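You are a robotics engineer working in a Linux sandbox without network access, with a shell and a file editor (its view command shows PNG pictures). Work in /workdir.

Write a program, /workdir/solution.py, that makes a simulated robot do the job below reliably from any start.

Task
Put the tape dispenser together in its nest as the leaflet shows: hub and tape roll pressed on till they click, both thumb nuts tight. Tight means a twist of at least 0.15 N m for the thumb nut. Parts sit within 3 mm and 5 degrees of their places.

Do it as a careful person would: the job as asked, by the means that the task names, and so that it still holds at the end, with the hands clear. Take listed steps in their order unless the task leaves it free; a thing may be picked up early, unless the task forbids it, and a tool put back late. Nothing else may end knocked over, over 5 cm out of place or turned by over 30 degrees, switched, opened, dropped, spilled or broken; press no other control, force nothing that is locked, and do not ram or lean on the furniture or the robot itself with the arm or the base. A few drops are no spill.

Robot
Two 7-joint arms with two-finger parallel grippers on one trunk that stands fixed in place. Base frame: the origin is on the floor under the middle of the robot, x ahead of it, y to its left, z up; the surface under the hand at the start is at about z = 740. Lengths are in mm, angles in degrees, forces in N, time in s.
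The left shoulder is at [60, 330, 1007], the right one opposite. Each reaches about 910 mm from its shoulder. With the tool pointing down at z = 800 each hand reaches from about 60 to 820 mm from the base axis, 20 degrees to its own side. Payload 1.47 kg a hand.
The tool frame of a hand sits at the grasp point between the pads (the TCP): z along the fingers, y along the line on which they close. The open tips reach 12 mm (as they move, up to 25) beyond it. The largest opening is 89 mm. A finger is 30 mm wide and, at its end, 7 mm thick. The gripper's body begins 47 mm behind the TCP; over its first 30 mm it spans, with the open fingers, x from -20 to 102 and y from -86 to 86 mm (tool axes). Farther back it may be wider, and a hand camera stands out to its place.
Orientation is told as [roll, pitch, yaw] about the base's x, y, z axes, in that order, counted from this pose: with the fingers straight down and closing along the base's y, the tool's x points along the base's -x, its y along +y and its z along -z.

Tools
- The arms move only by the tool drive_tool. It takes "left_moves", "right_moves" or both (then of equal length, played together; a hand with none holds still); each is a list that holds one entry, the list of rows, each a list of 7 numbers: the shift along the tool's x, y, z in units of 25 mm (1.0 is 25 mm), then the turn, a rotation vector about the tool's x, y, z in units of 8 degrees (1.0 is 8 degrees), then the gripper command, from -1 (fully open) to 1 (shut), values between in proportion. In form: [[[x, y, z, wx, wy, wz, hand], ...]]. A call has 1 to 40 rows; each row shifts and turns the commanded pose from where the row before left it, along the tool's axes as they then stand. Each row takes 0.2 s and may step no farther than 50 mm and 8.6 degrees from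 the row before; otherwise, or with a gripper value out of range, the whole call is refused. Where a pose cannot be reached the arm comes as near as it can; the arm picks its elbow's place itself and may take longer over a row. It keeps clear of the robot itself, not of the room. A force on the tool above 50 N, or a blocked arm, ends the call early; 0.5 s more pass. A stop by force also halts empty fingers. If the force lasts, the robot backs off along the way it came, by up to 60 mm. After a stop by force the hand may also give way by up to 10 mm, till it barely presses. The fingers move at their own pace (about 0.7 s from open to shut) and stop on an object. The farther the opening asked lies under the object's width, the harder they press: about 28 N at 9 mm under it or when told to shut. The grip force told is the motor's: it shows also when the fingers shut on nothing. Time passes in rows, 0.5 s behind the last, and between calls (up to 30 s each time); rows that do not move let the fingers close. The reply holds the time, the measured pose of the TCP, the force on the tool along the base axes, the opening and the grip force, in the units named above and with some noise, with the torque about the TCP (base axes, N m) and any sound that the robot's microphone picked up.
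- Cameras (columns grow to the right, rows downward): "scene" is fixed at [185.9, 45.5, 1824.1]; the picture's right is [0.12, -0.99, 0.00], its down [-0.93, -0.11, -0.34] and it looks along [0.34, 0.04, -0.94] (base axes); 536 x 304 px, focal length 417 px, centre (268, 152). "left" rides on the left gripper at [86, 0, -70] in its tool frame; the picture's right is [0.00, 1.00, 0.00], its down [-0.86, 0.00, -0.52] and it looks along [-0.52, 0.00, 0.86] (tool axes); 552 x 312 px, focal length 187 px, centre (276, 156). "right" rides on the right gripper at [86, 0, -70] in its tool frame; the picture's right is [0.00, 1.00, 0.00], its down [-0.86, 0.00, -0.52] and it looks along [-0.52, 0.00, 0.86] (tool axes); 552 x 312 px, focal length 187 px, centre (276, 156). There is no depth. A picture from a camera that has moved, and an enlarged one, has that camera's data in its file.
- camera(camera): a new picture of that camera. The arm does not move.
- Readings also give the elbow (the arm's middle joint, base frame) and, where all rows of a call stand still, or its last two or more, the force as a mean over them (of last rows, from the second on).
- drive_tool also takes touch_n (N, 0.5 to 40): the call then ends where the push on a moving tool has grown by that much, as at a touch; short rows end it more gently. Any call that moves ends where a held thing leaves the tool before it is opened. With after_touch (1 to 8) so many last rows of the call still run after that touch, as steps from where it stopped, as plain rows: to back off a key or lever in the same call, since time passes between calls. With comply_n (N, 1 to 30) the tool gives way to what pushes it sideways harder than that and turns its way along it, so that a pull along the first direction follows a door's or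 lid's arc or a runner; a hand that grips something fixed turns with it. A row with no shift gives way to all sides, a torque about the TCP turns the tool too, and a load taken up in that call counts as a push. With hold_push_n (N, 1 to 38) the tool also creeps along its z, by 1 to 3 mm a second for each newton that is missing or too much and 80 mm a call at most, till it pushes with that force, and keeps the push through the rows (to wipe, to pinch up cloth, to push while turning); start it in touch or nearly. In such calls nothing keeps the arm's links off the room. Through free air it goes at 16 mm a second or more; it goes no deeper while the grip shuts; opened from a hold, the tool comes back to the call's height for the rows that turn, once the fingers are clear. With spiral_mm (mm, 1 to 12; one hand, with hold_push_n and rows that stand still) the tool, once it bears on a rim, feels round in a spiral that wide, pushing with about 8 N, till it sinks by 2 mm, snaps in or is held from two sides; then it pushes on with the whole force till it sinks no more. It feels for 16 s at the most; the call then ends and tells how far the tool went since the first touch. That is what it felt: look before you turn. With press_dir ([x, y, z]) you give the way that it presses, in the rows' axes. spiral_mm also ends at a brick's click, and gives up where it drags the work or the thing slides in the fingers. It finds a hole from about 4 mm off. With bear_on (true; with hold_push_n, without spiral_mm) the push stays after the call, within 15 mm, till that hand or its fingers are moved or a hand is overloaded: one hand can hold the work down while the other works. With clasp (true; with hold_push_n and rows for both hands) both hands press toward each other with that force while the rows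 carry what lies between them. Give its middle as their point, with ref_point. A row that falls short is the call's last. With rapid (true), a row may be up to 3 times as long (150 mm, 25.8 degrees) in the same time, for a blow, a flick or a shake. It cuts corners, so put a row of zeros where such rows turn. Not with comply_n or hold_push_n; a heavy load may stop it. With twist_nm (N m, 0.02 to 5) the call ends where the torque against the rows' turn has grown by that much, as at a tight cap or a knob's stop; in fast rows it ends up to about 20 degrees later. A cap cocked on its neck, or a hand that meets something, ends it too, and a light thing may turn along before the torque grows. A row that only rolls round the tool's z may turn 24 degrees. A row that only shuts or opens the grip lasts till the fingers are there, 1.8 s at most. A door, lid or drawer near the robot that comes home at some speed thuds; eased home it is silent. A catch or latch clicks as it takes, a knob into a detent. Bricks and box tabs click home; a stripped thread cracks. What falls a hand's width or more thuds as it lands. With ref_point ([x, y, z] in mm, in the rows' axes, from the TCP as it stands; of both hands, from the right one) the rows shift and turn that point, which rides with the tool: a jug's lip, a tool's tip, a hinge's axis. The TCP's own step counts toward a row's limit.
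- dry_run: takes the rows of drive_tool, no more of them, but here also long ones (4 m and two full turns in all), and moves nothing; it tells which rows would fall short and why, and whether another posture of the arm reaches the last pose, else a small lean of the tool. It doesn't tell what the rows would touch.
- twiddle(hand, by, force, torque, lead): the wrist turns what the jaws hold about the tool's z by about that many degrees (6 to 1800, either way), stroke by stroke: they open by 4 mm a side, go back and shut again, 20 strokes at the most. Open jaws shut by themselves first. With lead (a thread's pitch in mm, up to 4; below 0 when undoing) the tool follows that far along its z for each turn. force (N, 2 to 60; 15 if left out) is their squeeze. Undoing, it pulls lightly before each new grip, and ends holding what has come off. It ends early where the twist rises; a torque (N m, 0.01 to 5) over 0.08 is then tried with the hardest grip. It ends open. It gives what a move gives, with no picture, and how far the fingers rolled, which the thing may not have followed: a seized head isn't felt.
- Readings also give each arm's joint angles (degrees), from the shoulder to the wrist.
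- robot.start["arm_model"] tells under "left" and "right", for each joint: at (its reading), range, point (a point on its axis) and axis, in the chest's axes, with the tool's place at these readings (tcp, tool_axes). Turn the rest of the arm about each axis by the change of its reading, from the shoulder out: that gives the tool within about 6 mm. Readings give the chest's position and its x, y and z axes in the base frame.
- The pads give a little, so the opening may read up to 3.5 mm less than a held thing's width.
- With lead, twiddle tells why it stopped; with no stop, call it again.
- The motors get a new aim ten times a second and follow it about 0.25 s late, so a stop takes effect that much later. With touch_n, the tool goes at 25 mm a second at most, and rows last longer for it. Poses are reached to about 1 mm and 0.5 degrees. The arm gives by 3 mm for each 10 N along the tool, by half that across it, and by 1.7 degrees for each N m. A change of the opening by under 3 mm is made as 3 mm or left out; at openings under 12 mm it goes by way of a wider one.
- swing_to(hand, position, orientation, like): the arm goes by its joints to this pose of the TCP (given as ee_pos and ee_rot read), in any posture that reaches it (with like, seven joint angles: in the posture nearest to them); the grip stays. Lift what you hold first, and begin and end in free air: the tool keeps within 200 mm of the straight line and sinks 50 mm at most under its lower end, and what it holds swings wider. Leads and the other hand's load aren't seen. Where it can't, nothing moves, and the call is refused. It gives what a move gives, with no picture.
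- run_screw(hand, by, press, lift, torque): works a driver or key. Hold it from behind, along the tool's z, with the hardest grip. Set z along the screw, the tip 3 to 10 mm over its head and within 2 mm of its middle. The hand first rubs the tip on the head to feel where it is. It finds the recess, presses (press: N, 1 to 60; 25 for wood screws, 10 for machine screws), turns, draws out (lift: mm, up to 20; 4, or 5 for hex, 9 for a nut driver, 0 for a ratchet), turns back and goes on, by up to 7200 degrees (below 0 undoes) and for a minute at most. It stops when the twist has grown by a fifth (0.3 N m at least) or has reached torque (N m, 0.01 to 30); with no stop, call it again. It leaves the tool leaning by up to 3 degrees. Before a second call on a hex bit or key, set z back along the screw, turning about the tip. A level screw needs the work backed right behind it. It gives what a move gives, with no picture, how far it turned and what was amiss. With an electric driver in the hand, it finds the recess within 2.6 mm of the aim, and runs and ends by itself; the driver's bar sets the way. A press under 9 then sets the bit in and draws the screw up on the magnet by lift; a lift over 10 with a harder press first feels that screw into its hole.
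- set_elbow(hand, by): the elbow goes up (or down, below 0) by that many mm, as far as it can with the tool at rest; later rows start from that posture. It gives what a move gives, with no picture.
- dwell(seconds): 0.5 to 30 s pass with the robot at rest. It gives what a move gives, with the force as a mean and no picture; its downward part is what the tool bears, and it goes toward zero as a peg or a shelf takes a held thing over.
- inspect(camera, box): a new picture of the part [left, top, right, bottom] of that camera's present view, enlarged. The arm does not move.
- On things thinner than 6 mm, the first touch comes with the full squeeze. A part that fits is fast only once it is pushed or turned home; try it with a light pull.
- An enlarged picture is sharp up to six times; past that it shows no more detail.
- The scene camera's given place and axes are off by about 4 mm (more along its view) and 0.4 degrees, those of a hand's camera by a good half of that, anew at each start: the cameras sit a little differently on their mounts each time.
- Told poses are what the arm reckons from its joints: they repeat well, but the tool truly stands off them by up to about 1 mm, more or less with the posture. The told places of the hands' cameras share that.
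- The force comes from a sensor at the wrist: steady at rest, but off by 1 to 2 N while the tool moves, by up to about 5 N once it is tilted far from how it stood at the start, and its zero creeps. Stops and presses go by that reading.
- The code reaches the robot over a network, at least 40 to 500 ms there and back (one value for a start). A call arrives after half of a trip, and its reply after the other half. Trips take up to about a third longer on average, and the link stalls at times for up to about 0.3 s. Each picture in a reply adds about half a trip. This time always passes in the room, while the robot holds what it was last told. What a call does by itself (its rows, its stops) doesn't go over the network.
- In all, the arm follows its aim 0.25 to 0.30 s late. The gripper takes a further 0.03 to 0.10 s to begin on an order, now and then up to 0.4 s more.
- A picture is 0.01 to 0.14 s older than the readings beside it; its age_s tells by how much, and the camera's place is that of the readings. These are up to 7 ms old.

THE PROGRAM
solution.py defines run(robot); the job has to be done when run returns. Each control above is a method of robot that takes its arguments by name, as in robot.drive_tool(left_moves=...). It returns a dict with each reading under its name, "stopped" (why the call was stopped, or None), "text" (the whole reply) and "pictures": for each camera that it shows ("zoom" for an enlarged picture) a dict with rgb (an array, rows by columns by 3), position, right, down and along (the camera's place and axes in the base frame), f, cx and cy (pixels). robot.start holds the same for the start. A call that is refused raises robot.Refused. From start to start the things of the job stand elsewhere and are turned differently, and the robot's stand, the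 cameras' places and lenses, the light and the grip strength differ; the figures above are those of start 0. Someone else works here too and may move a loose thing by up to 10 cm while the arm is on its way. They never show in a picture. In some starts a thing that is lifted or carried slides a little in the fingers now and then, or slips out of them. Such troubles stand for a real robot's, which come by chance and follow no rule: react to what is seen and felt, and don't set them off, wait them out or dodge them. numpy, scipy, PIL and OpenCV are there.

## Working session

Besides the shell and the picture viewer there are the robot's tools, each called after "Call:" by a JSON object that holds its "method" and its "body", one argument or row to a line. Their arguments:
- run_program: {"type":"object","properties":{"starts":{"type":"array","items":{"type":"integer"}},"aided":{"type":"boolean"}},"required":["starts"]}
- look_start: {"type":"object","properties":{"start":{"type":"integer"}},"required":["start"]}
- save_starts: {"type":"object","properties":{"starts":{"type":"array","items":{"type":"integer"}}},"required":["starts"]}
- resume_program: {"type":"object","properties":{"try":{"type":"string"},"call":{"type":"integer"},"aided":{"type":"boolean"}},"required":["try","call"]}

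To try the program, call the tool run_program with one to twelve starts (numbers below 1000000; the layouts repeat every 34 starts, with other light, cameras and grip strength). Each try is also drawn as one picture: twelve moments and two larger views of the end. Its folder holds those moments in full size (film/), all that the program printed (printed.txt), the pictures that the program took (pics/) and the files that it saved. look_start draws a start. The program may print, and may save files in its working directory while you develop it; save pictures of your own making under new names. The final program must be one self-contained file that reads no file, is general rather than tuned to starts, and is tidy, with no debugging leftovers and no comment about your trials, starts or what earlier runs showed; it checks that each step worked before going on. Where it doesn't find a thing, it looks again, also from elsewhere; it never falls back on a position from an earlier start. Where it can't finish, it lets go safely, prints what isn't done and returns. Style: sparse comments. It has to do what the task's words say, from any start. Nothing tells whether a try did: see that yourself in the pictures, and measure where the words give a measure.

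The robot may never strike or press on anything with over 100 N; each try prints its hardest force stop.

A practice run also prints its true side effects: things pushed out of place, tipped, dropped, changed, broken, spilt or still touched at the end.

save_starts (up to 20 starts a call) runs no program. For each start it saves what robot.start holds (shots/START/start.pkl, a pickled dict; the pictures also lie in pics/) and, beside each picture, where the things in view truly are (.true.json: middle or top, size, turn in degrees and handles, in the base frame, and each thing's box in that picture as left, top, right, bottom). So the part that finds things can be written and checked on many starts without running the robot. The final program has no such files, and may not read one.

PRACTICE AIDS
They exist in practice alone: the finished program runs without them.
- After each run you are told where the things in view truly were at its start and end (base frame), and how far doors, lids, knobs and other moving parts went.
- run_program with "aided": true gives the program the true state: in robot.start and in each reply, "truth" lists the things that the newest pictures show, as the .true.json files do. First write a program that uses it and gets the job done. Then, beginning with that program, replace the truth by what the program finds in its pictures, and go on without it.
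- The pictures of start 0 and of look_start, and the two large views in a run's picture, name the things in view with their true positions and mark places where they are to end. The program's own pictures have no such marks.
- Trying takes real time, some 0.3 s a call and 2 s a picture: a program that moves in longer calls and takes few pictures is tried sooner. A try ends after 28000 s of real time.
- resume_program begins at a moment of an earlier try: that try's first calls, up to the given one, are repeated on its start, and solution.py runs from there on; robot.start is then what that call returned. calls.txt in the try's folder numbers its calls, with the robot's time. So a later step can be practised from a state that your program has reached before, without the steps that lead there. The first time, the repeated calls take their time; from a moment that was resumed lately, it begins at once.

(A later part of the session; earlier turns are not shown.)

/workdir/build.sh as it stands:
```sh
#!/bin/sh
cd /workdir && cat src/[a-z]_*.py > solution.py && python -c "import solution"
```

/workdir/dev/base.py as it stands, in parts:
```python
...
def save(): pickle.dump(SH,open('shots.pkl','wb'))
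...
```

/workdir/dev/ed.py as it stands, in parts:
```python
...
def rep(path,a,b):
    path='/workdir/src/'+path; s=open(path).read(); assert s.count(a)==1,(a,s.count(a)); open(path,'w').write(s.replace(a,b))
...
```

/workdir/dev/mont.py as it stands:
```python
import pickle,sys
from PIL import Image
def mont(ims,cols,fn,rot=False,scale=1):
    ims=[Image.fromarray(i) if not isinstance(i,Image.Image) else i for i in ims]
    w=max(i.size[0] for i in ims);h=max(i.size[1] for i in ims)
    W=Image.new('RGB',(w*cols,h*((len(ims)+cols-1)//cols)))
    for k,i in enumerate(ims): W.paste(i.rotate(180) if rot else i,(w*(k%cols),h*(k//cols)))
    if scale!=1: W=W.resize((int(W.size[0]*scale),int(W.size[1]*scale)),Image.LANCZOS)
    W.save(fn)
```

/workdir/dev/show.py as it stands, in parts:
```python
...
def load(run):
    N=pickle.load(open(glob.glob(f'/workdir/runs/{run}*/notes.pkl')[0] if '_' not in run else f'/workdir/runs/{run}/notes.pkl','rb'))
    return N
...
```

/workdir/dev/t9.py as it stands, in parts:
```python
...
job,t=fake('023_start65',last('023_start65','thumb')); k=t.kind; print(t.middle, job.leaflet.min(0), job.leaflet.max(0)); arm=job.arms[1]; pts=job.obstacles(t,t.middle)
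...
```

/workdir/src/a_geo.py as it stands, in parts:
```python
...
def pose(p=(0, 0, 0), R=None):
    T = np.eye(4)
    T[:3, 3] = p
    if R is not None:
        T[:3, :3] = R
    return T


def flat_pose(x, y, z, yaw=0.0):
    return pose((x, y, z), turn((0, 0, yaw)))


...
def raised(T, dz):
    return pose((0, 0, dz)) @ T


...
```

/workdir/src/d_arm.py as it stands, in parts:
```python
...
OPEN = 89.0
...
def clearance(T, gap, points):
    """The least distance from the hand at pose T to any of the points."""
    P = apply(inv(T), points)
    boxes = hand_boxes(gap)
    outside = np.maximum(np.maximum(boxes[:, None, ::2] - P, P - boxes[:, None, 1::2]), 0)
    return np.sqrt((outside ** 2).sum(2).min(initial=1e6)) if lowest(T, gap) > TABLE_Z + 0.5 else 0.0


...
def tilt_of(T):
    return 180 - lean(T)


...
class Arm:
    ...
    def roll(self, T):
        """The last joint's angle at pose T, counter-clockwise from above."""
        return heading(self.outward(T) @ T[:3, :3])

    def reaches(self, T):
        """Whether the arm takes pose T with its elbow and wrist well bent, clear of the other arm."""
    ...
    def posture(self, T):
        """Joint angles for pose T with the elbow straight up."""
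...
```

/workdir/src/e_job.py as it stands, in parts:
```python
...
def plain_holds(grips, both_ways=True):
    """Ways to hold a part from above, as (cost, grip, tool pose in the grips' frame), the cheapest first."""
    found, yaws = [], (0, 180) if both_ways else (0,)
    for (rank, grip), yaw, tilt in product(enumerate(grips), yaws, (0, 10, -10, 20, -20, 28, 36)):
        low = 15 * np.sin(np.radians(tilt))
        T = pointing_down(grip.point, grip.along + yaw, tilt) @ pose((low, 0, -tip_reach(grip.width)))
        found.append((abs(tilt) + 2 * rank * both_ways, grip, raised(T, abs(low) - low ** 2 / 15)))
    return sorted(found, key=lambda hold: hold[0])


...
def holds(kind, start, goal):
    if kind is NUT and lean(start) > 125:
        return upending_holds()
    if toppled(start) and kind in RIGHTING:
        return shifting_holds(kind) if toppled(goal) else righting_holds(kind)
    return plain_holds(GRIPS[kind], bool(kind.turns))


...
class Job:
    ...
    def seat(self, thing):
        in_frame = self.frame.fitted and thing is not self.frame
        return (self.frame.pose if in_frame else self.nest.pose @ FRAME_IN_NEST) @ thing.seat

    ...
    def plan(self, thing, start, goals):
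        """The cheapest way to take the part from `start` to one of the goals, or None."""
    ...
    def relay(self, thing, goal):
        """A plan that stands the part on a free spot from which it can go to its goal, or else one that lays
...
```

```bash
cd /workdir/dev && ls && cat t9.py fake.py ed.py s.sh lg.sh dropbuild.sh && ls .. && ls ../tries 2>/dev/null | tail -30
```

```text
a.png
a_geo_old.py
b.png
ba.py
base.py
c.png
cal4.pkl
cases.py
d.png
d1.py
drop_hook.py
dropbuild.sh
ed.py
exp_head.py
f1.py
fake.py
layouts.pkl
lg.sh
lib.py
m0.png
m1.png
m2.png
mont.py
nuts.py
ortho.py
rings.py
s.sh
show.py
sum.py
t1.py
t10.py
t11.py
t12.py
t13.py
t2.py
t3.py
t4.py
t5.py
t6.py
t7.py
t8.py
t9.py
tab.py
from fake import *
def last(run,name,q=.5): return [int(l.split('@')[1]) for l in open(f'/workdir/runs/{run}/log.txt') if l.startswith('# examine '+name) and float(l.split()[4])>q][-1]
job,t=fake('023_start65',last('023_start65','thumb')); k=t.kind; print(t.middle, job.leaflet.min(0), job.leaflet.max(0)); arm=job.arms[1]; pts=job.obstacles(t,t.middle)
for c,g,h in holds(k,t.pose,t.pose):
    print(c,[(int(arm.roll(T@h)),int(arm.reaches(raised(T@h,100))),round(float(clearance(T@h,30,pts)),1)) for T in spins(k,t.pose) if arm.reaches(T@h)])
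from show import *
import lib
lib.note=lambda *a,**k:None
class R:
    start=pickle.load(open('/workdir/shots/0/start.pkl','rb')); Refused=KeyError
def fake(run,idx):
    """job state at an examine/sight note"""
    N=load(run); job=Job(R); job.leaflet=find_leaflet([mk(v) for v in N[0]['views'][:8]])
    n=[n for n in N[:idx+1] if n['tag'] in('search','survey')][-1]
    T,k=N[idx]['items'][0]; thing=[t for t in job.things if t.kind.name==k][-1]
    for P,q in n['items']:
        next(t for t in job.things if t.kind.name==q and t.pose is None).pose=P
    if idx: thing.pose=T
    for t in job.parts: t.fitted=t.pose is not None and same(t.pose,job.seat(t))
    return job,thing
def sub(path, a, b, new):
    path='/workdir/src/'+path; s=open(path).read(); assert s.count(a)==1,(a,s.count(a)); i=s.index(a); j=s.index(b,i+1) if b else len(s); open(path,'w').write(s[:i]+new+s[j:])
def rep(path,a,b):
    path='/workdir/src/'+path; s=open(path).read(); assert s.count(a)==1,(a,s.count(a)); open(path,'w').write(s.replace(a,b))
A,B,C,D,E,Z='a_geo.py','b_parts.py','c_vision.py','d_arm.py','e_job.py','z_dev.py'
#!/bin/sh
python /workdir/dev/sum.py "$@" | sed -E 's/(<thud>)? ![a-z]* arm was stopped: DROPPED!/!/g; s/\?{6,}/?+/g' | cut -c1-900
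#!/bin/sh
# usage: lg.sh run pattern
grep -hE "$2" /workdir/runs/$1*/log.txt | sed 's/drive_tool //; s/_moves//' | sed -E 's/ \[[^ ]*\] \| / | /; s/-0\.0([ |>])/0\1/g; s/([ |<])0\.0([ |>])/\10\2/g' | cut -c1-${3:-200}
#!/bin/sh
cd /workdir && ./build.sh && cat dev/drop_hook.py >> solution.py && sed -i "s/key=lambda p: np.hypot(\*(p - near\[:2\]))):/key=lambda p: np.hypot(*(p - near[:2])))[:14]:/" solution.py && echo "DROP_P=dict($1)" >> solution.py
build.sh
dev
pics
runs
shots
solution.py
src
start0
```

```bash
cd /workdir && ./build.sh && cd dev && cat lib.py sum.py | head -80 && python t9.py; ls ../shots/31 ../shots/31/pics
```

```text
import glob,pickle,sys,time
for _f in sorted(glob.glob('/workdir/src/[a-y]_*.py')): exec(compile(open(_f).read(),_f,'exec'))
from mont import mont
np.set_printoptions(precision=2,suppress=True,linewidth=170)
TN={'dispenser frame':FRAME,'guide sleeve':SLEEVE,'rubber roller':ROLLER,'palm cover':COVER,'side plate':PLATE,'roll hub':HUB,'spare tape roll':TAPE,'thumb nut':NUT,'plate rest':REST}
def draw(view,items,k=2,step=1.5,gain=1):
    im=cv2.resize(np.clip(view.rgb*gain,0,255).astype(np.uint8),None,fx=k,fy=k,interpolation=cv2.INTER_CUBIC)
    for T,sh in items:
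        P=apply(T,sh.outline(apply(inv(T),view.camera[:3,3]),step)[0])
        ok=view.shows(P)
        for (u,v),o in zip((view.project(P)+.5)*k,ok):
            if 0<=u<im.shape[1] and 0<=v<im.shape[0]: im[int(v),int(u)]=(255,0,0) if o else (255,0,255)
    return im
import re,sys,glob
for f in sorted(sum([glob.glob(f'/workdir/runs/{a}*/log.txt') for a in sys.argv[1:]],[]),key=lambda f:(f[14:17],int(f[23:-8]))):
    out=''
    for l in open(f):
        a=l.split()
        if l.startswith('# plan'):
            m=re.match(r'# plan (.*?) (relay|flip|) ([\d.]+) (\w+) \S+ ([\d.]+)',l); out+=' '+m[1].split()[-1].upper()+('*' if m[2] else '')+m[4][0]+('%.0f'%float(m[5]) if float(m[5])>1 else '')
        elif l.startswith('# TROUBLE'): out+=' !'+re.sub(r'the |; the comm.*|.* arm was stopped: stopped in row \d+ \(\w+ hand\): ','',l[10:].strip())+'!'
        elif l.startswith('# search'): out+='?'
        elif l.startswith('# examine'): out+='{%s z%.0f}'%(lambda m:(m[1],float(m[2])))(re.search(r' (-?[\d.]+) <\S+ \S+ ([\d.]+)',l))
        elif l.startswith('# Lost'): out+=' ###'+l[2:90].strip()
        elif l.startswith('# down'): out+='.'
        elif l.startswith('# spiral'): out+='@'
        elif l.startswith('# cover'): out+='(%s)'%re.search(r'(\S+)>',l)[1]
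        elif l.startswith('# stroke') and a[4]=='False': out+=' %.0f'%float(a[2])
        elif l.startswith('# in hand'):
            v=[float(x) for x in re.findall(r'-?[\d.]+',l)[:7]]
            if abs(v[2])>2.2 or abs(v[4])>2 or v[6]<0.6: out+='[z%.0f p%.0f m%.1f]'%(v[2],v[4],v[6])
        elif l.startswith('# confirm'):
            v=[float(x) for x in re.findall(r'-?[\d.]+',l)[:7]]
            if v[6]<0.6: out+='[conf%.2f]'%v[6]
        elif re.match(r'\S*(Error|Lost|Trouble|Refused)',l): out+=' ###'+l.strip()[:90]
        if 'heard' in l and 'snap' not in l and l[0]!='#': out+='<%s>'%re.search(r'heard: (\w+)',l)[1]
        if 'passed its limit' in l and l[0]!='#': out+='<FORCE>'
    print(f[14:-8].replace('_start',':'),out)
[ 868.31 -117.54  746.  ] [810.25 -85.19 740.  ] [ 947.33  347.   1010.  ]
0 []
10 []
10 []
20 []
20 []
28 []
36 [(-23, 1, 0.0), (0, 1, 0.0), (22, 1, 0.0)]
../shots/31:
pics
start.pkl

../shots/31/pics:
000_left.json
000_left.png
000_left.true.json
000_right.json
000_right.png
000_right.true.json
000_scene.json
000_scene.png
000_scene.true.json
```

```bash
cd /workdir/dev && python -c "
from PIL import Image
im=Image.open('../shots/31/pics/000_scene.png'); im.resize((im.width*2,im.height*2),Image.BICUBIC).save('a.png')
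import json
for t in json.load(open('../shots/31/pics/000_scene.true.json'))['things'] if isinstance(json.load(open('../shots/31/pics/000_scene.true.json')),dict) else json.load(open('../shots/31/pics/000_scene.true.json')): print({k:t[k] for k in t if k in('name','centre','size','yaw','tilt','top')})
"; grep -n "examine thumb" ../runs/023_start65/log.txt | tail -3
```

```text
{'name': 'dispenser frame', 'centre': [449.0, 333.0, 776.0], 'size': [144.0, 110.0, 73.0], 'yaw': 148.0, 'tilt': 0}
{'name': 'guide sleeve', 'centre': [721.0, 360.0, 765.0], 'size': [13.0, 13.0, 50.0], 'yaw': -38.0, 'tilt': 0}
{'name': 'rubber roller', 'centre': [662.0, 354.0, 765.0], 'size': [28.0, 28.0, 50.0], 'yaw': 168.0, 'tilt': 0}
{'name': 'palm cover', 'centre': [689.0, 479.0, 765.0], 'size': [102.0, 35.0, 50.0], 'yaw': 8.0, 'tilt': 0}
{'name': 'side plate', 'centre': [729.0, -40.0, 759.0], 'size': [64.0, 91.0, 13.0], 'yaw': -3.0, 'tilt': 19}
{'name': 'roll hub', 'centre': [525.0, -121.0, 759.0], 'size': [84.0, 84.0, 38.0], 'yaw': -43.0, 'tilt': 0}
{'name': 'spare tape roll', 'centre': [486.0, -272.0, 764.0], 'size': [99.0, 99.0, 48.0], 'yaw': -142.0, 'tilt': 0}
{'name': 'thumb nut', 'centre': [868.0, -118.0, 746.0], 'size': [23.0, 23.0, 12.0], 'yaw': 37.0, 'tilt': 0}
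{'name': 'thumb nut', 'centre': [660.0, -137.0, 746.0], 'size': [23.0, 23.0, 12.0], 'yaw': -118.0, 'tilt': 0}
{'name': 'plate rest', 'centre': [721.0, -26.0, 747.0], 'size': [60.0, 90.0, 14.0], 'yaw': -110.0, 'tilt': 0}
1119:# examine thumb nut 0.83 <868.2 -117.5 740.0|-0.0 0.0 -3.3> @101
1135:# examine thumb nut 0.80 <868.3 -117.6 740.0|0.0 -0.0 167.2> @104
1151:# examine thumb nut 0.84 <868.3 -117.5 740.0|-0.0 0.0 -0.9> @107
```

View /workdir/dev/a.png

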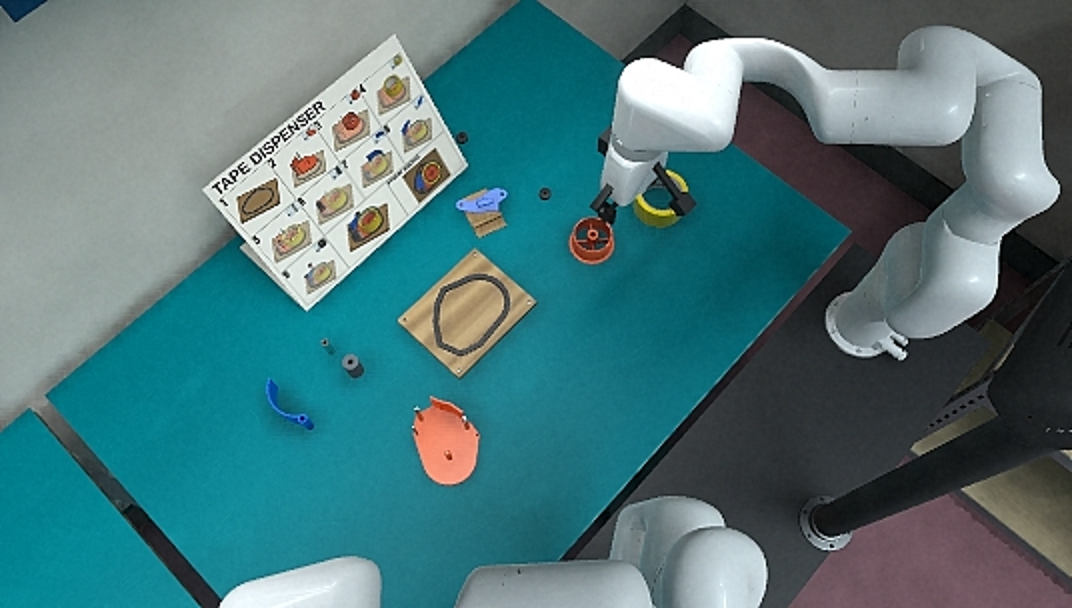

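```bash
cd /workdir/dev && cat > /tmp/e.py <<'EOF'
from ed import *
rep(E,"(0, 10, -10, 20, -20, 28, 36))","(0, 10, -10, 20, -20, 28, 36, 44, 52))")
EOF
PYTHONPATH=. python /tmp/e.py && cat >> t9.py <<'EOF'
goal=raised(job.seat(t),7)
p=job.plan(t,t.pose,[goal]); print(p and (p.cost,tilt_of(p.hold),p.arm.side,p.opening))
p=job.relay(t,goal); print(p and (p.cost,tilt_of(p.hold),p.arm.side,p.opening,p.goal[:3,3]))
g=p.start@p.hold; print(arm.roll(g),[round(float(clearance(raised(g,z),p.opening,pts)),1) for z in range(0,120,10)],[round(float(clearance(raised(g,z),OPEN,pts)),1) for z in range(0,120,10)])
print(arm.posture(g),arm.posture(raised(g,100)))
EOF
python t9.py
```

```text
[ 868.31 -117.54  746.  ] [810.25 -85.19 740.  ] [ 947.33  347.   1010.  ]
0 []
10 []
10 []
20 []
20 []
28 []
36 [(-23, 1, 0.0), (0, 1, 0.0), (22, 1, 0.0)]
44 [(49, 1, 11.9), (-50, 1, 0.0)]
52 []
(np.float64(48.51477192582889), np.float64(44.0), 'right', 41)
(np.float64(49.075073402354555), np.float64(44.0), 'right', 41, array([420.,   0., 740.]))
49.351963725312814 [12.7, 14.2, 11.8, 9.4, 8.2, 9.0, 7.5, 4.9, 2.2, 4.0, 7.3, 10.7] [0.0, 0.0, 0.0, 0.0, 3.0, 6.6, 10.4, 14.6, 18.8, 23.1, 27.3, 31.6]
[ 11.53  72.83   0.    48.54  50.41  29.06 -71.29] [ 10.9   61.24   0.    54.19  43.59  33.52 -63.67]
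```

```bash
cd /workdir/dev && head -3 t9.py > /tmp/t9b.py && cat >> /tmp/t9b.py <<'EOF'
for c,g,h in holds(k,t.pose,t.pose)[-4:]:
    print(c,[(int(arm.roll(T@h)),int(arm.reaches(raised(T@h,100))),round(float(clearance(T@h,30,pts)))) for T in [t.pose@flat_pose(0,0,0,a) for a in range(0,360,3)] if arm.reaches(T@h)])
EOF
PYTHONPATH=. python /tmp/t9b.py; python -c "
import pickle
s=pickle.load(open('/workdir/shots/0/start.pkl','rb')); print(s['arm_model']['right']['range'])"
```

```text
[[-175.0, 175.0], [-116.0, 118.0], [-175.0, 175.0], [-3.0, 181.0], [-175.0, 175.0], [-95.0, 178.0], [-175.0, 175.0]]Traceback (most recent call last):
  File "/tmp/t9b.py", line 1, in <module>
    from fake import *
  File "/workdir/dev/fake.py", line 1, in <module>
    from show import *
  File "/workdir/dev/show.py", line 1, in <module>
    from lib import *
  File "/workdir/dev/lib.py", line 2, in <module>
    for _f in sorted(glob.glob('/workdir/src/[a-y]_*.py')): exec(compile(open(_f).read(),_f,'exec'))
                                                            ~~~~^^^^^^^^^^^^^^^^^^^^^^^^^^^^^^^^^^^^
  File "/workdir/src/a_geo.py", line 5, in <module>
    import cv2
ModuleNotFoundError: No module named 'cv2'
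```

```bash
cd /workdir/dev && cp /tmp/t9b.py . && python t9b.py
```

```text
[ 868.31 -117.54  746.  ] [810.25 -85.19 740.  ] [ 947.33  347.   1010.  ]
28 []
36 [(-23, 1, 0), (-19, 1, 0), (-14, 1, 0), (-10, 1, 0), (-5, 1, 0), (0, 1, 0), (3, 1, 0), (8, 1, 0), (13, 1, 0), (17, 1, 0), (22, 1, 0), (26, 1, 0), (30, 1, 2), (34, 1, 0), (-36, 1, 0), (-32, 1, 0), (-28, 1, 0)]
44 [(31, 1, 4), (36, 1, 5), (41, 1, 7), (45, 1, 10), (49, 1, 12), (53, 1, 14), (56, 1, 14), (-57, 1, 0), (-54, 1, 0), (-50, 1, 0), (-46, 1, 0), (-42, 1, 0), (-38, 1, 0), (-33, 1, 0)]
52 [(65, 1, 23), (68, 1, 24), (70, 1, 25), (-71, 1, 0), (-69, 1, 0), (-66, 1, 0)]
```

```bash
cd /workdir && ./build.sh
```

```text
(no output)
```

Call:
{"method": "run_program", "body": {
  "starts": [99,68,69,70,71,72,73,74,75,76,77,78],
  "aided": true
}}

```text
start 99: the program ran to its end; ended at 1542 s after 959 calls; force stops 0; side effects: none; picture: runs/025_start99/film.png
truly, at the start (base frame, mm): dispenser frame middle [449.0, 333.0, 776.0], turned 148.0 degrees; guide sleeve middle [721.0, 360.0, 765.0], turned -38.0 degrees; rubber roller middle [662.0, 354.0, 765.0], turned 168.0 degrees; palm cover middle [689.0, 479.0, 765.0], turned 8.0 degrees; side plate middle [729.0, -40.0, 759.0], turned -3.0 degrees; roll hub middle [525.0, -121.0, 759.0], turned -43.0 degrees; spare tape roll middle [486.0, -272.0, 764.0], turned -142.0 degrees; thumb nut middle [868.0, -118.0, 746.0], turned 37.0 degrees; thumb nut middle [660.0, -137.0, 746.0], turned -118.0 degrees; plate rest middle [721.0, -26.0, 747.0], turned -110.0 degrees
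truly, at the end (base frame, mm): dispenser frame middle [593.0, 141.0, 788.0], turned -90.0 degrees; guide sleeve middle [544.0, 170.0, 783.0], turned -67.0 degrees; rubber roller middle [557.0, 193.0, 783.0], turned -132.0 degrees; palm cover middle [625.0, 115.0, 783.0], turned -93.0 degrees; side plate middle [593.0, 181.0, 815.0], turned -90.0 degrees; roll hub middle [590.0, 115.0, 777.0], turned -28.0 degrees; spare tape roll middle [590.0, 115.0, 784.0], turned -113.0 degrees; thumb nut middle [631.0, 159.0, 819.0], turned -34.0 degrees; thumb nut middle [557.0, 193.0, 818.0], turned -162.0 degrees
Stopped: the palm cover stands askew.
Not done: palm cover.

start 68: the program ran to its end; ended at 1111 s after 696 calls; force stops 1, the hardest at 50 N; side effects: none; picture: runs/025_start68/film.png
truly, at the start (base frame, mm): dispenser frame middle [442.0, 372.0, 776.0], turned 23.0 degrees; guide sleeve middle [660.0, 329.0, 765.0], turned 39.0 degrees; rubber roller middle [737.0, 173.0, 765.0], turned -19.0 degrees; palm cover middle [714.0, -111.0, 765.0], turned -177.0 degrees; side plate middle [755.0, -233.0, 746.0], turned 87.0 degrees; roll hub middle [448.0, 120.0, 759.0], turned 40.0 degrees; spare tape roll middle [507.0, -72.0, 764.0], turned -115.0 degrees; thumb nut middle [607.0, -115.0, 746.0], turned -11.0 degrees; thumb nut middle [607.0, -63.0, 746.0], turned 28.0 degrees; plate rest middle [710.0, -30.0, 747.0], turned -90.0 degrees
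truly, at the end (base frame, mm): dispenser frame middle [593.0, 141.0, 788.0], turned -89.0 degrees; rubber roller middle [556.0, 193.0, 783.0], turned -108.0 degrees; palm cover middle [629.0, 115.0, 783.0], turned -88.0 degrees; side plate middle [593.0, 181.0, 815.0], turned -89.0 degrees; roll hub middle [590.0, 115.0, 777.0], turned 40.0 degrees; spare tape roll middle [590.0, 115.0, 784.0], turned -96.0 degrees; thumb nut middle [556.0, 193.0, 818.0], turned 12.0 degrees; thumb nut middle [631.0, 159.0, 819.0], turned -4.0 degrees
The dispenser is assembled.

start 69: the program ran to its end; ended at 909 s after 650 calls; force stops 0; side effects: none; picture: runs/025_start69/film.png
truly, at the start (base frame, mm): dispenser frame middle [508.0, 195.0, 776.0], turned 164.0 degrees; guide sleeve middle [731.0, 35.0, 765.0], turned 141.0 degrees; rubber roller middle [727.0, 142.0, 765.0], turned -16.0 degrees; palm cover middle [712.0, -44.0, 765.0], turned -46.0 degrees; side plate middle [751.0, -403.0, 746.0], turned 23.0 degrees; roll hub middle [562.0, -166.0, 759.0], turned -27.0 degrees; spare tape roll middle [424.0, -300.0, 764.0], turned -72.0 degrees; thumb nut middle [729.0, -260.0, 746.0], turned -87.0 degrees; thumb nut middle [571.0, -342.0, 746.0], turned 13.0 degrees; plate rest middle [710.0, -180.0, 747.0], turned -90.0 degrees
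truly, at the end (base frame, mm): dispenser frame middle [593.0, -9.0, 788.0], turned -89.0 degrees; guide sleeve middle [544.0, 18.0, 783.0], turned -165.0 degrees; rubber roller middle [557.0, 43.0, 783.0], turned -105.0 degrees; palm cover middle [628.0, -35.0, 783.0], turned -89.0 degrees; side plate middle [593.0, 31.0, 815.0], turned -89.0 degrees; roll hub middle [590.0, -35.0, 777.0], turned -26.0 degrees; spare tape roll middle [590.0, -35.0, 784.0], turned -57.0 degrees; thumb nut middle [556.0, 43.0, 818.0], turned -95.0 degrees; thumb nut middle [631.0, 9.0, 819.0], turned -24.0 degrees
The dispenser is assembled.

start 70: the program ran to its end; ended at 1034 s after 666 calls; force stops 0; side effects: none; picture: runs/025_start70/film.png
truly, at the start (base frame, mm): dispenser frame middle [641.0, 434.0, 776.0], turned 40.0 degrees; guide sleeve middle [736.0, 228.0, 765.0], turned 123.0 degrees; rubber roller middle [489.0, 271.0, 765.0], turned 81.0 degrees; palm cover middle [593.0, 275.0, 765.0], turned 84.0 degrees; side plate middle [439.0, 34.0, 746.0], turned -118.0 degrees; roll hub middle [499.0, -133.0, 759.0], turned 23.0 degrees; spare tape roll middle [746.0, -325.0, 764.0], turned 6.0 degrees; thumb nut middle [736.0, -159.0, 746.0], turned -131.0 degrees; thumb nut middle [633.0, -119.0, 746.0], turned 177.0 degrees; plate rest middle [710.0, -80.0, 747.0], turned -90.0 degrees
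truly, at the end (base frame, mm): dispenser frame middle [593.0, 91.0, 788.0], turned -90.0 degrees; guide sleeve middle [544.0, 120.0, 783.0], turned 109.0 degrees; rubber roller middle [557.0, 143.0, 783.0], turned 141.0 degrees; palm cover middle [629.0, 65.0, 783.0], turned -89.0 degrees; side plate middle [593.0, 131.0, 815.0], turned -90.0 degrees; roll hub middle [589.0, 65.0, 777.0], turned 37.0 degrees; spare tape roll middle [589.0, 65.0, 784.0], turned 34.0 degrees; thumb nut middle [557.0, 143.0, 818.0], turned 179.0 degrees; thumb nut middle [631.0, 108.0, 819.0], turned -154.0 degrees
The dispenser is assembled.

start 71: the program ran to its end; ended at 1241 s after 795 calls; force stops 0; side effects: none; picture: runs/025_start71/film.png
truly, at the start (base frame, mm): dispenser frame middle [398.0, 258.0, 776.0], turned -114.0 degrees; guide sleeve middle [552.0, 180.0, 765.0], turned -32.0 degrees; rubber roller middle [740.0, 52.0, 765.0], turned 108.0 degrees; palm cover middle [632.0, 182.0, 765.0], turned 56.0 degrees; side plate middle [579.0, -212.0, 758.0], turned 102.0 degrees; roll hub middle [513.0, -389.0, 759.0], turned -98.0 degrees; spare tape roll middle [430.0, -65.0, 764.0], turned 40.0 degrees; thumb nut middle [411.0, -187.0, 746.0], turned 99.0 degrees; thumb nut middle [660.0, -141.0, 746.0], turned 76.0 degrees; plate rest middle [616.0, -230.0, 747.0], turned -98.0 degrees
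truly, at the end (base frame, mm): dispenser frame middle [593.0, -8.0, 788.0], turned -90.0 degrees; guide sleeve middle [544.0, 20.0, 783.0], turned -46.0 degrees; rubber roller middle [556.0, 44.0, 783.0], turned 4.0 degrees; palm cover middle [625.0, -35.0, 783.0], turned -93.0 degrees; side plate middle [593.0, 31.0, 815.0], turned -90.0 degrees; roll hub middle [589.0, -34.0, 777.0], turned -84.0 degrees; spare tape roll middle [589.0, -34.0, 784.0], turned 39.0 degrees; thumb nut middle [631.0, 8.0, 819.0], turned 100.0 degrees; thumb nut middle [557.0, 44.0, 818.0], turned 9.0 degrees; plate rest middle [616.0, -230.0, 747.0], turned -98.0 degrees
Stopped: the palm cover stands askew.
Not done: palm cover.

start 72: the program ran to its end; ended at 1182 s after 818 calls; force stops 0; side effects: none; picture: runs/025_start72/film.png
truly, at the start (base frame, mm): dispenser frame middle [642.0, 376.0, 776.0], turned -178.0 degrees; guide sleeve middle [508.0, 119.0, 765.0], turned -9.0 degrees; rubber roller middle [459.0, 166.0, 765.0], turned 176.0 degrees; palm cover middle [587.0, 254.0, 765.0], turned -156.0 degrees; side plate middle [681.0, -420.0, 746.0], turned -120.0 degrees; roll hub middle [417.0, -13.0, 759.0], turned 27.0 degrees; spare tape roll middle [410.0, -265.0, 764.0], turned 159.0 degrees; thumb nut middle [616.0, -275.0, 746.0], turned -68.0 degrees; thumb nut middle [745.0, -355.0, 746.0], turned -29.0 degrees; plate rest middle [710.0, -130.0, 747.0], turned -90.0 degrees
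truly, at the end (base frame, mm): dispenser frame middle [593.0, 42.0, 788.0], turned -90.0 degrees; guide sleeve middle [545.0, 70.0, 783.0], turned -5.0 degrees; rubber roller middle [557.0, 94.0, 783.0], turned -153.0 degrees; palm cover middle [625.0, 15.0, 783.0], turned -94.0 degrees; side plate middle [593.0, 81.0, 815.0], turned -90.0 degrees; roll hub middle [589.0, 16.0, 777.0], turned 28.0 degrees; spare tape roll middle [589.0, 16.0, 784.0], turned -173.0 degrees; thumb nut middle [630.0, 58.0, 819.0], turned -2.0 degrees
Stopped: the palm cover stands askew.
Not done: palm cover.

start 73: the program ran to its end; ended at 1244 s after 803 calls; force stops 0; side effects: none; picture: runs/025_start73/film.png
truly, at the start (base frame, mm): dispenser frame middle [520.0, 271.0, 776.0], turned -34.0 degrees; guide sleeve middle [734.0, 177.0, 765.0], turned 175.0 degrees; rubber roller middle [733.0, 302.0, 765.0], turned 75.0 degrees; palm cover middle [709.0, 6.0, 765.0], turned 119.0 degrees; side plate middle [719.0, -212.0, 757.0], turned 68.0 degrees; roll hub middle [444.0, 93.0, 759.0], turned 74.0 degrees; spare tape roll middle [480.0, -321.0, 764.0], turned 106.0 degrees; thumb nut middle [548.0, -203.0, 746.0], turned 177.0 degrees; thumb nut middle [664.0, -310.0, 746.0], turned -72.0 degrees; plate rest middle [665.0, -190.0, 747.0], turned -59.0 degrees
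truly, at the end (base frame, mm): dispenser frame middle [593.0, 42.0, 788.0], turned -89.0 degrees; guide sleeve middle [545.0, 69.0, 783.0], turned 159.0 degrees; rubber roller middle [556.0, 94.0, 783.0], turned -28.0 degrees; palm cover middle [626.0, 16.0, 783.0], turned -93.0 degrees; side plate middle [593.0, 82.0, 815.0], turned -89.0 degrees; roll hub middle [590.0, 16.0, 777.0], turned 74.0 degrees; spare tape roll middle [590.0, 16.0, 784.0], turned 135.0 degrees; thumb nut middle [556.0, 93.0, 818.0], turned 151.0 degrees; thumb nut middle [631.0, 59.0, 819.0], turned -43.0 degrees
Stopped: the palm cover stands askew.
Not done: palm cover.

start 74: the program ran to its end; ended at 1373 s after 870 calls; force stops 0; side effects: none; picture: runs/025_start74/film.png
truly, at the start (base frame, mm): dispenser frame middle [536.0, 366.0, 776.0], turned -23.0 degrees; guide sleeve middle [740.0, 42.0, 765.0], turned 64.0 degrees; rubber roller middle [450.0, -9.0, 765.0], turned 177.0 degrees; palm cover middle [709.0, 183.0, 765.0], turned -125.0 degrees; side plate middle [776.0, -254.0, 752.0], turned 41.0 degrees; roll hub middle [341.0, -30.0, 759.0], turned 150.0 degrees; spare tape roll middle [576.0, -304.0, 764.0], turned -28.0 degrees; thumb nut middle [342.0, -218.0, 746.0], turned 39.0 degrees; thumb nut middle [747.0, -264.0, 746.0], turned -109.0 degrees; plate rest middle [710.0, -130.0, 747.0], turned -90.0 degrees
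truly, at the end (base frame, mm): dispenser frame middle [593.0, 41.0, 788.0], turned -89.0 degrees; guide sleeve middle [545.0, 68.0, 783.0], turned 121.0 degrees; rubber roller middle [557.0, 93.0, 783.0], turned -153.0 degrees; palm cover middle [627.0, 15.0, 783.0], turned -92.0 degrees; side plate middle [594.0, 81.0, 815.0], turned -89.0 degrees; roll hub middle [591.0, 15.0, 777.0], turned 164.0 degrees; spare tape roll middle [591.0, 15.0, 784.0], turned 2.0 degrees; thumb nut middle [557.0, 93.0, 818.0], turned -57.0 degrees; thumb nut middle [631.0, 59.0, 819.0], turned -59.0 degrees
Stopped: the palm cover stands askew.
Not done: palm cover.

start 75: the program ran to its end; ended at 1010 s after 640 calls; force stops 0; side effects: none; picture: runs/025_start75/film.png
truly, at the start (base frame, mm): dispenser frame middle [521.0, 251.0, 776.0], turned -4.0 degrees; guide sleeve middle [679.0, 126.0, 765.0], turned -78.0 degrees; rubber roller middle [669.0, 219.0, 765.0], turned -55.0 degrees; palm cover middle [779.0, 165.0, 765.0], turned -103.0 degrees; side plate middle [749.0, 11.0, 754.0], turned -91.0 degrees; roll hub middle [479.0, 69.0, 759.0], turned -67.0 degrees; spare tape roll middle [495.0, -259.0, 764.0], turned -72.0 degrees; thumb nut middle [564.0, -153.0, 746.0], turned -25.0 degrees; thumb nut middle [684.0, -197.0, 746.0], turned 74.0 degrees; plate rest middle [760.0, -180.0, 747.0], turned -90.0 degrees
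truly, at the end (base frame, mm): dispenser frame middle [643.0, -9.0, 788.0], turned -90.0 degrees; guide sleeve middle [596.0, 19.0, 783.0], turned -92.0 degrees; rubber roller middle [607.0, 43.0, 783.0], turned -145.0 degrees; palm cover middle [676.0, -36.0, 783.0], turned -93.0 degrees; side plate middle [644.0, 30.0, 815.0], turned -90.0 degrees; roll hub middle [640.0, -35.0, 777.0], turned -97.0 degrees; spare tape roll middle [640.0, -35.0, 784.0], turned -57.0 degrees; thumb nut middle [607.0, 43.0, 818.0], turned -2.0 degrees; thumb nut middle [681.0, 8.0, 819.0], turned 21.0 degrees
Stopped: the left arm fell short.
Not done: palm cover.

start 76: the program ran to its end; ended at 1307 s after 896 calls; force stops 0; side effects: none; picture: runs/025_start76/film.png
truly, at the start (base frame, mm): dispenser frame middle [655.0, 170.0, 776.0], turned -179.0 degrees; guide sleeve middle [461.0, 24.0, 765.0], turned -127.0 degrees; rubber roller middle [641.0, 292.0, 765.0], turned 177.0 degrees; palm cover middle [496.0, 124.0, 765.0], turned 178.0 degrees; side plate middle [497.0, -67.0, 753.0], turned 46.0 degrees; roll hub middle [578.0, -251.0, 759.0], turned 177.0 degrees; spare tape roll middle [453.0, -327.0, 764.0], turned 108.0 degrees; thumb nut middle [443.0, -200.0, 746.0], turned -159.0 degrees; thumb nut middle [815.0, -326.0, 746.0], turned -27.0 degrees
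truly, at the end (base frame, mm): dispenser frame middle [593.0, -58.0, 788.0], turned -90.0 degrees; guide sleeve middle [545.0, -30.0, 783.0], turned -123.0 degrees; rubber roller middle [557.0, -7.0, 783.0], turned 71.0 degrees; palm cover middle [625.0, -85.0, 783.0], turned -94.0 degrees; side plate middle [593.0, -19.0, 815.0], turned -90.0 degrees; roll hub middle [589.0, -84.0, 777.0], turned 177.0 degrees; spare tape roll middle [589.0, -84.0, 784.0], turned 137.0 degrees; thumb nut middle [631.0, -42.0, 819.0], turned -143.0 degrees; thumb nut middle [557.0, -6.0, 818.0], turned -31.0 degrees
Stopped: the palm cover stands askew.
Not done: palm cover.

start 77: the program ran to its end; ended at 1264 s after 815 calls; force stops 0; side effects: none; picture: runs/025_start77/film.png
truly, at the start (base frame, mm): dispenser frame middle [384.0, 275.0, 776.0], turned 100.0 degrees; guide sleeve middle [726.0, 101.0, 765.0], turned -21.0 degrees; rubber roller middle [702.0, 276.0, 765.0], turned 168.0 degrees; palm cover middle [612.0, 505.0, 765.0], turned 134.0 degrees; side plate middle [678.0, -185.0, 746.0], turned 142.0 degrees; roll hub middle [406.0, 101.0, 759.0], turned 135.0 degrees; spare tape roll middle [464.0, -234.0, 764.0], turned -9.0 degrees; thumb nut middle [497.0, 103.0, 746.0], turned -166.0 degrees; thumb nut middle [737.0, 44.0, 746.0], turned -126.0 degrees; plate rest middle [710.0, -30.0, 747.0], turned -90.0 degrees; dispenser leaflet middle [915.0, 186.0, 873.0], turned -90.0 degrees
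truly, at the end (base frame, mm): dispenser frame middle [593.0, 142.0, 788.0], turned -90.0 degrees; palm cover middle [625.0, 115.0, 783.0], turned -94.0 degrees; side plate middle [593.0, 182.0, 815.0], turned -90.0 degrees; roll hub middle [589.0, 116.0, 777.0], turned 145.0 degrees; spare tape roll middle [589.0, 116.0, 784.0], turned 21.0 degrees; thumb nut middle [631.0, 158.0, 819.0], turned -111.0 degrees
Stopped: the palm cover stands askew.
Not done: palm cover.

start 78: the program ran to its end; ended at 1149 s after 793 calls; force stops 0; side effects: none; picture: runs/025_start78/film.png
truly, at the start (base frame, mm): dispenser frame middle [416.0, 262.0, 776.0], turned -143.0 degrees; guide sleeve middle [556.0, 239.0, 765.0], turned 126.0 degrees; rubber roller middle [731.0, 214.0, 765.0], turned -168.0 degrees; palm cover middle [726.0, 89.0, 765.0], turned 161.0 degrees; side plate middle [364.0, -199.0, 746.0], turned 56.0 degrees; roll hub middle [495.0, -119.0, 759.0], turned 26.0 degrees; spare tape roll middle [584.0, -340.0, 764.0], turned 0.0 degrees; thumb nut middle [748.0, -318.0, 746.0], turned 178.0 degrees; thumb nut middle [598.0, -257.0, 746.0], turned -106.0 degrees; plate rest middle [710.0, -130.0, 747.0], turned -90.0 degrees
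truly, at the end (base frame, mm): dispenser frame middle [593.0, 42.0, 788.0], turned -90.0 degrees; guide sleeve middle [544.0, 70.0, 783.0], turned 111.0 degrees; rubber roller middle [556.0, 94.0, 783.0], turned 102.0 degrees; palm cover middle [625.0, 15.0, 783.0], turned -94.0 degrees; side plate middle [593.0, 82.0, 815.0], turned -90.0 degrees; roll hub middle [589.0, 16.0, 777.0], turned 51.0 degrees; spare tape roll middle [589.0, 16.0, 784.0], turned 30.0 degrees; thumb nut middle [557.0, 94.0, 818.0], turned 163.0 degrees; thumb nut middle [630.0, 58.0, 819.0], turned -73.0 degrees
Stopped: the palm cover stands askew.
Not done: palm cover.
```

```bash
cd /workdir && dev/s.sh 025
```

```text
025:68  FRAMEl.. HUBr.<FORCE> ROLLl[z6 p-0 m0.9]. SLEEVEl. ROLLERl. COVERr10.(2.7)(0.8) PLATE*r !held thing left tool!?{0.95 z740} PLATE*r<thud> !held thing left tool!?{0.95 z740} PLATE*r PLATEl. NUTl. 2167 2169 2171 2173 2174 NUTl..@ 2168 2208(-1.5)(-1.7)(-1.4)(1.1)
025:69  FRAMEr.. HUBr. ROLLr. SLEEVEl10. ROLLERl. COVERl10..(0.0) PLATEr<thud> !held thing left tool!?{0.96 z740} PLATEr. NUTr. 1782 2176 2216 NUTr. 1888 2153 2194(-3.1)(-1.7)(-1.7)(0.3)
025:70  FRAMEl. HUBr. ROLLr. SLEEVEl. ROLLERl. COVERl.(1.5)(-0.5) PLATEl.. NUTr. 2203 2213 2224 2234 2239 NUTr10. 1798 2140 2184(-4.0)(-2.3)(-2.0)(-1.3)(1.3) !palm cover stands askew!(1.3)(-0.4)
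025:71  FRAMEl. HUBr. ROLLr. SLEEVEl. ROLLERl10.. COVERl.(1.1) PLATEr[z1 p-6 m0.7]..@ NUTr. 2169 2172 2175 2177 2178 NUTl. 2005 2179 2221(-3.1)(-4.1)(-3.8)(-4.0)(-4.2) !palm cover stands askew!(-4.3)(-4.1)(-3.8)(-3.6)(-3.4) !palm cover stands askew!(-3.3)(-3.5)(-3.8)(-3.5)(-4.2) !palm cover stands askew!(-4.0)(-4.1)(-3.8)(-4.0)(-4.5) !palm cover stands askew! ###Lost: the palm cover stands askew
025:72  FRAMEl<thud> !held thing left tool!?{0.89 z740} FRAMEl. HUBr. ROLLr. SLEEVEl. ROLLERr. COVERl.(3.4)(1.2) PLATEr. NUTr. 2165 2174 2183 2192 2196 NUTr. 2028 2154 2197(-3.8)(-3.8)(-4.2)(-3.7)(-4.2) !palm cover stands askew!(-4.3)(-4.0)(-4.2)(-4.2)(-4.4) !palm cover stands askew!(-4.4)(-4.2)(-4.3)(-4.3)(-4.2) !palm cover stands askew!(-4.2)(-3.9)(-4.1)(-4.0)(-4.2) !palm cover stands askew! ###Lost: the palm cover stands askew
025:73  FRAMEl. HUBr. ROLLr. SLEEVEl. ROLLERl.. COVERl.(2.3)(-0.1) PLATEr10. NUTr. 2174 2186 2197 2208 2215 NUTr. 1886 2158 2199(-3.4)(-4.4)(-4.3)(-4.3)(-4.3) !palm cover stands askew!(-4.4)(-4.4)(-4.4)(-4.0)(-4.2) !palm cover stands askew!(-4.3)(-4.3)(-4.4)(-4.4)(-4.4) !palm cover stands askew!(-4.4)(-4.7)(-4.2)(-4.2)(-4.0) !palm cover stands askew! ###Lost: the palm cover stands askew
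025:74  FRAMEl.. HUBr !fingers missed hub!?{0.95 z740} HUBr. ROLLr. SLEEVEl10. ROLLERr.. COVERl.(4.0)(-0.8) PLATE*r20 !right arm fell short! !right arm fell short!?{0.85 z746} PLATE*r20 PLATEr. NUTr. !fingers met something at thumb nut! !fingers met something at thumb nut! 1475 2251 2264 2277 2291 2292 NUTr. 1481 2149 2191(-2.4)(-2.3)(-2.4)(-2.3)(-2.2) !palm cover stands askew!(-2.2)(-2.4)(-2.3)(-2.5)(-2.3) !palm cover stands askew!(-2.2)(-2.2)(-2.3)(-2.2)(-2.6) !palm cover stands askew!(-2.7)(-2.3)(-2.3)(-2.5)(-2.4) !palm cover stands askew! ###Lost: the palm cover stands askew
025:75  PLATE*l20 FRAMEl. HUBr. ROLLr. SLEEVEl. ROLLERl. COVER*l20[z4 p1 m0.7] COVERr.(1.3)(0.3) PLATEr. NUTl. 2168 2209 NUTr. 2140 2183(-3.1) !left arm fell short!(-3.1) !left arm fell short!(-2.4) !left arm fell short!(-2.9) !left arm fell short! ###Lost: the left arm fell short
025:76  FRAMEl. HUBr. ROLLr. SLEEVEl. ROLLERl. COVERr.(1.9)(0.5) PLATEr....@..@.@ !side plate does not go on!?{0.86 z747} PLATEl[z-0 p-4 m0.6]...@ NUTr20. 2171 2212 NUTl NUTr. 1890 2154 2195(-3.4)(-3.9)(-3.9)(-3.9)(-4.0) !palm cover stands askew!(-4.0)(-4.0)(-3.9)(-4.1)(-3.9) !palm cover stands askew!(-3.9)(-3.9)(-4.0)(-4.0)(-3.9) !palm cover stands askew!(-3.9)(-4.1)(-4.1)(-3.8)(-4.3) !palm cover stands askew! ###Lost: the palm cover stands askew
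025:77  FRAME*l FRAMEl. HUBr?{0.96 z740} HUBr. ROLLr. SLEEVEl10. ROLLERl...[conf0.56] COVERl.(0.5) PLATEr10[z2 p-5 m0.8]. NUTl. 1772 2173 2186 2188 2189 NUTl10. 2095 2165(-3.8)(-4.1)(-4.3)(-4.4)(-4.4) !palm cover stands askew!(-4.4)(-4.2)(-4.1)(-4.2)(-4.4) !palm cover stands askew!(-4.4)(-3.7)(-3.8)(-4.0)(-4.4) !palm cover stands askew!(-4.4)(-4.0)(-4.1)(-3.6)(-3.7) !palm cover stands askew! ###Lost: the palm cover stands askew
025:78  FRAMEl. HUBr !fingers missed hub!?{0.96 z740} HUBr. ROLLr. SLEEVEl. ROLLERl.. COVERl.(0.5) PLATEr. NUTr. 1930 2177 2179 2182 2185 2186 NUTr. 2144 2185(-3.6)(-3.8)(-4.8)(-4.7)(-4.5) !palm cover stands askew!(-4.6)(-4.7)(-4.8)(-4.6)(-4.3) !palm cover stands askew!(-4.4)(-4.3)(-4.6)(-4.4)(-4.7) !palm cover stands askew!(-4.6)(-4.5)(-4.6)(-4.5)(-4.7) !palm cover stands askew! ###Lost: the palm cover stands askew
025:99  FRAME*l FRAMEl. HUBr. ROLLr. SLEEVEl. ROLLERl.. COVERl.(4.6)(2.1)(-0.3) PLATEl....@..@..@ !side plate does not go on!?{0.87 z753} PLATEl[z-0 p-4 m0.6][z-0 p-0 m0.6].[z-0 p0 m0.6].@ NUTr10. 2193 2233 NUT*r36 NUTl. 1959 2149 2190(-2.8)(-3.3)(-3.7)(-4.8)(-4.7) !palm cover stands askew!(-4.7)(-4.2)(-4.4)(-4.4)(-4.4) !palm cover stands askew!(-4.5)(-4.3)(-4.8)(-4.5)(-4.2) !palm cover stands askew!(-4.2)(-3.7)(-4.7)(-4.6)(-4.9) !palm cover stands askew! ###Lost: the palm cover stands askew
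```

```bash
cd /workdir && dev/lg.sh 025_start72 "^# (cover|nudge|plan|TROU)|truth palm" 150 | head -90
```

```text
  truth palm cover (587.0, 254.0, 765.0) tilt 0 yaw -156.0
# plan frame  4.10 left 51 0.00 23.90 <591.2 15.2 752.0|0 0 -90.1>
# TROUBLE the left arm was stopped: stopped in row 8 (left hand): the held thing left the tool; the commanded pose is now the measured one 
# plan frame  4.21 left 51 0.00 23.90 <591.2 15.2 752.0|0 0 -90.1>
# plan hub  2.44 right 0 0.00 37.50 <591.1 15.6 759.7|0 0.0 45.0>
# plan tape roll  7.09 right 0 0.00 33 <590.4 15.4 766.7|0 0 30.1>
# plan guide sleeve  5.97 left 0 0.00 31 <545.6 69.8 757.7|0 0 -30.0>
# plan rubber roller  3.74 right 0 0.00 46 <558.3 92.8 757.7|0 0 74.9>
# plan palm cover  9.29 left 170 0.00 22.70 <628.3 15.2 767.7|0 0 -90.2>
  truth palm cover (587.0, 253.0, 765.0) tilt 1 yaw -156.0
  truth palm cover (587.0, 253.0, 777.0) tilt 0 yaw -156.0
  truth palm cover (627.0, 13.0, 864.0) tilt 0 yaw -90.0
  truth palm cover (627.0, 14.0, 863.0) tilt 0 yaw -90.0
  truth palm cover (628.0, 13.0, 860.0) tilt 0 yaw -90.0
  truth palm cover (629.0, 14.0, 856.0) tilt 0 yaw -90.0
  truth palm cover (629.0, 14.0, 853.0) tilt 0 yaw -90.0
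  truth palm cover (629.0, 14.0, 850.0) tilt 0 yaw -90.0
  truth palm cover (629.0, 14.0, 794.0) tilt 0 yaw -90.0
  truth palm cover (631.0, 14.0, 783.0) tilt 1 yaw -87.0
# cover <1.6 1.8 -0.1|0 0.0 3.4> [0.93] @33
  truth palm cover (629.0, 15.0, 783.0) tilt 0 yaw -89.0
# nudge <-0.6 0.7 -1.2|0.2 -0.1 0.2> [1.00 -0.70 3.10]
  truth palm cover (629.0, 14.0, 783.0) tilt 1 yaw -89.0
  truth palm cover (629.0, 14.0, 783.0) tilt 0 yaw -89.0
# cover <0.6 -0.1 0|0.0 0 1.2> [0.93] @34
# plan side plate  3.84 right 64.70 0.00 30 <595.4 81.3 809.0|0 0 -90.2>
  truth palm cover (629.0, 15.0, 783.0) tilt 0 yaw -88.0
# plan thumb nut  2.67 right 0 0.00 41 <558.0 92.9 819.5|0 0 0>
  truth palm cover (629.0, 14.0, 783.0) tilt 0 yaw -90.0
  truth palm cover (628.0, 14.0, 783.0) tilt 0 yaw -90.0
  truth palm cover (628.0, 14.0, 783.0) tilt 0 yaw -89.0
  truth palm cover (628.0, 14.0, 783.0) tilt 0 yaw -91.0
  truth palm cover (628.0, 15.0, 783.0) tilt 0 yaw -91.0
  truth palm cover (628.0, 15.0, 783.0) tilt 1 yaw -91.0
  truth palm cover (628.0, 15.0, 783.0) tilt 1 yaw -92.0
  truth palm cover (627.0, 15.0, 783.0) tilt 0 yaw -92.0
  truth palm cover (627.0, 15.0, 783.0) tilt 1 yaw -92.0
  truth palm cover (627.0, 15.0, 783.0) tilt 1 yaw -93.0
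  truth palm cover (626.0, 15.0, 783.0) tilt 0 yaw -93.0
  truth palm cover (627.0, 15.0, 783.0) tilt 0 yaw -93.0
# plan thumb nut  2.55 right 0 0.00 41 <632.0 58.1 819.5|0 0 60.4>
  truth palm cover (626.0, 14.0, 783.0) tilt 0 yaw -93.0
  truth palm cover (626.0, 14.0, 783.0) tilt 0 yaw -94.0
  truth palm cover (625.0, 15.0, 783.0) tilt 0 yaw -93.0
  truth palm cover (625.0, 15.0, 783.0) tilt 0 yaw -94.0
  truth palm cover (627.0, 14.0, 783.0) tilt 0 yaw -93.0
  truth palm cover (627.0, 15.0, 783.0) tilt 0 yaw -94.0
  truth palm cover (625.0, 14.0, 783.0) tilt 0 yaw -93.0
  truth palm cover (626.0, 15.0, 783.0) tilt 0 yaw -94.0
  truth palm cover (625.0, 14.0, 783.0) tilt 0 yaw -94.0
  truth palm cover (625.0, 14.0, 783.0) tilt 0 yaw -95.0
# cover <-0.1 -3.2 0|0.0 0 -3.8> [0.96] @52
  truth palm cover (626.0, 16.0, 783.0) tilt 0 yaw -93.0
# nudge <-0.2 1.9 -0.1|-0.1 -0.2 -0.1> [-1.00 -3.60 1.60]
# cover <-0.4 -2.9 -0.1|0 0.0 -3.8> [0.95] @53
# nudge <0.9 2.2 -0.5|-0.1 -0.2 -0.2> [-1.60 -3.60 0.60]
# cover <-0.4 -3.1 0|0 0 -4.2> [0.95] @54
# nudge <-2.5 1.7 -0.9|0 -0.1 -0.1> [-0.60 -2.20 0.40]
# cover <-0.5 -2.8 -0.1|0 0 -3.7> [0.95] @55
# nudge <5.9 2.8 0.2|-0.2 0 0.1> [-1.70 -4.10 1.90]
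# cover <-0.2 -3.5 0|0.0 0 -4.2> [0.96] @56
# TROUBLE the palm cover stands askew 
# cover <-0.1 -3.6 0|0.0 0 -4.3> [0.96] @57
# nudge <-1.4 1.9 0.1|-0.2 0 0.1> [-1.40 -3.60 0.80]
# cover <-0.2 -3.3 0|0 0.0 -4.0> [0.95] @58
# nudge <0.6 2.0 0.1|-0.2 0 0.3> [-1.80 -3.80 1.30]
# cover <-0.2 -3.5 0|0.0 0 -4.2> [0.95] @59
# nudge <-3.4 1.6 0|-0.1 -0.1 0.2> [-0.70 -2.00 -0.20]
# cover <-0.3 -3.3 0|0 0.0 -4.2> [0.95] @60
# nudge <5.9 2.8 0.1|-0.1 0 0.0> [-2.00 -4.20 2.20]
# cover <-0.1 -3.8 0|0.0 0 -4.4> [0.95] @61
# TROUBLE the palm cover stands askew 
# cover <-0.1 -3.8 0|0.0 0 -4.4> [0.95] @62
# nudge <-0.3 2.0 0.2|-0.2 -0.1 -0.1> [-1.80 -3.60 0.90]
# cover <0 -3.7 0|0.0 0 -4.2> [0.95] @63
# nudge <0.7 2.2 0.4|-0.1 0 0.1> [-1.90 -3.20 0.80]
# cover <-0.2 -3.6 0|0.0 0 -4.3> [0.95] @64
# nudge <4.5 2.5 -0.2|-0.1 0.1 0> [-1.40 -4.40 2.00]
# cover <-0.1 -3.7 0|0.0 0 -4.3> [0.96] @65
# nudge <5.9 0.4 -1.3|0 0.1 -0.3> [-1.70 -1.20 2.60]
# cover <-0.2 -3.3 0|0 0.0 -4.2> [0.95] @66
# TROUBLE the palm cover stands askew 
# cover <-0.2 -3.4 0|0.0 0 -4.2> [0.96] @67
# nudge <-0.8 2.1 0.2|-0.1 0.3 0> [-1.80 -2.80 0.90]
# cover <-0.3 -3.0 -0.1|0 0.0 -3.9> [0.95] @68
# nudge <0.9 2.3 0.7|-0.1 0.2 -0.2> [-1.80 -3.40 1.50]
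# cover <-0.2 -3.3 0|0 0.0 -4.1> [0.95] @69
# nudge <3.5 2.5 -0.1|-0.2 0 -0.2> [-2.10 -4.30 2.30]
# cover <-0.2 -3.3 0|0 0.0 -4.0> [0.95] @70
# nudge <4.3 2.5 -0.3|-0.1 0 0.2> [-1.60 -3.90 1.60]
```

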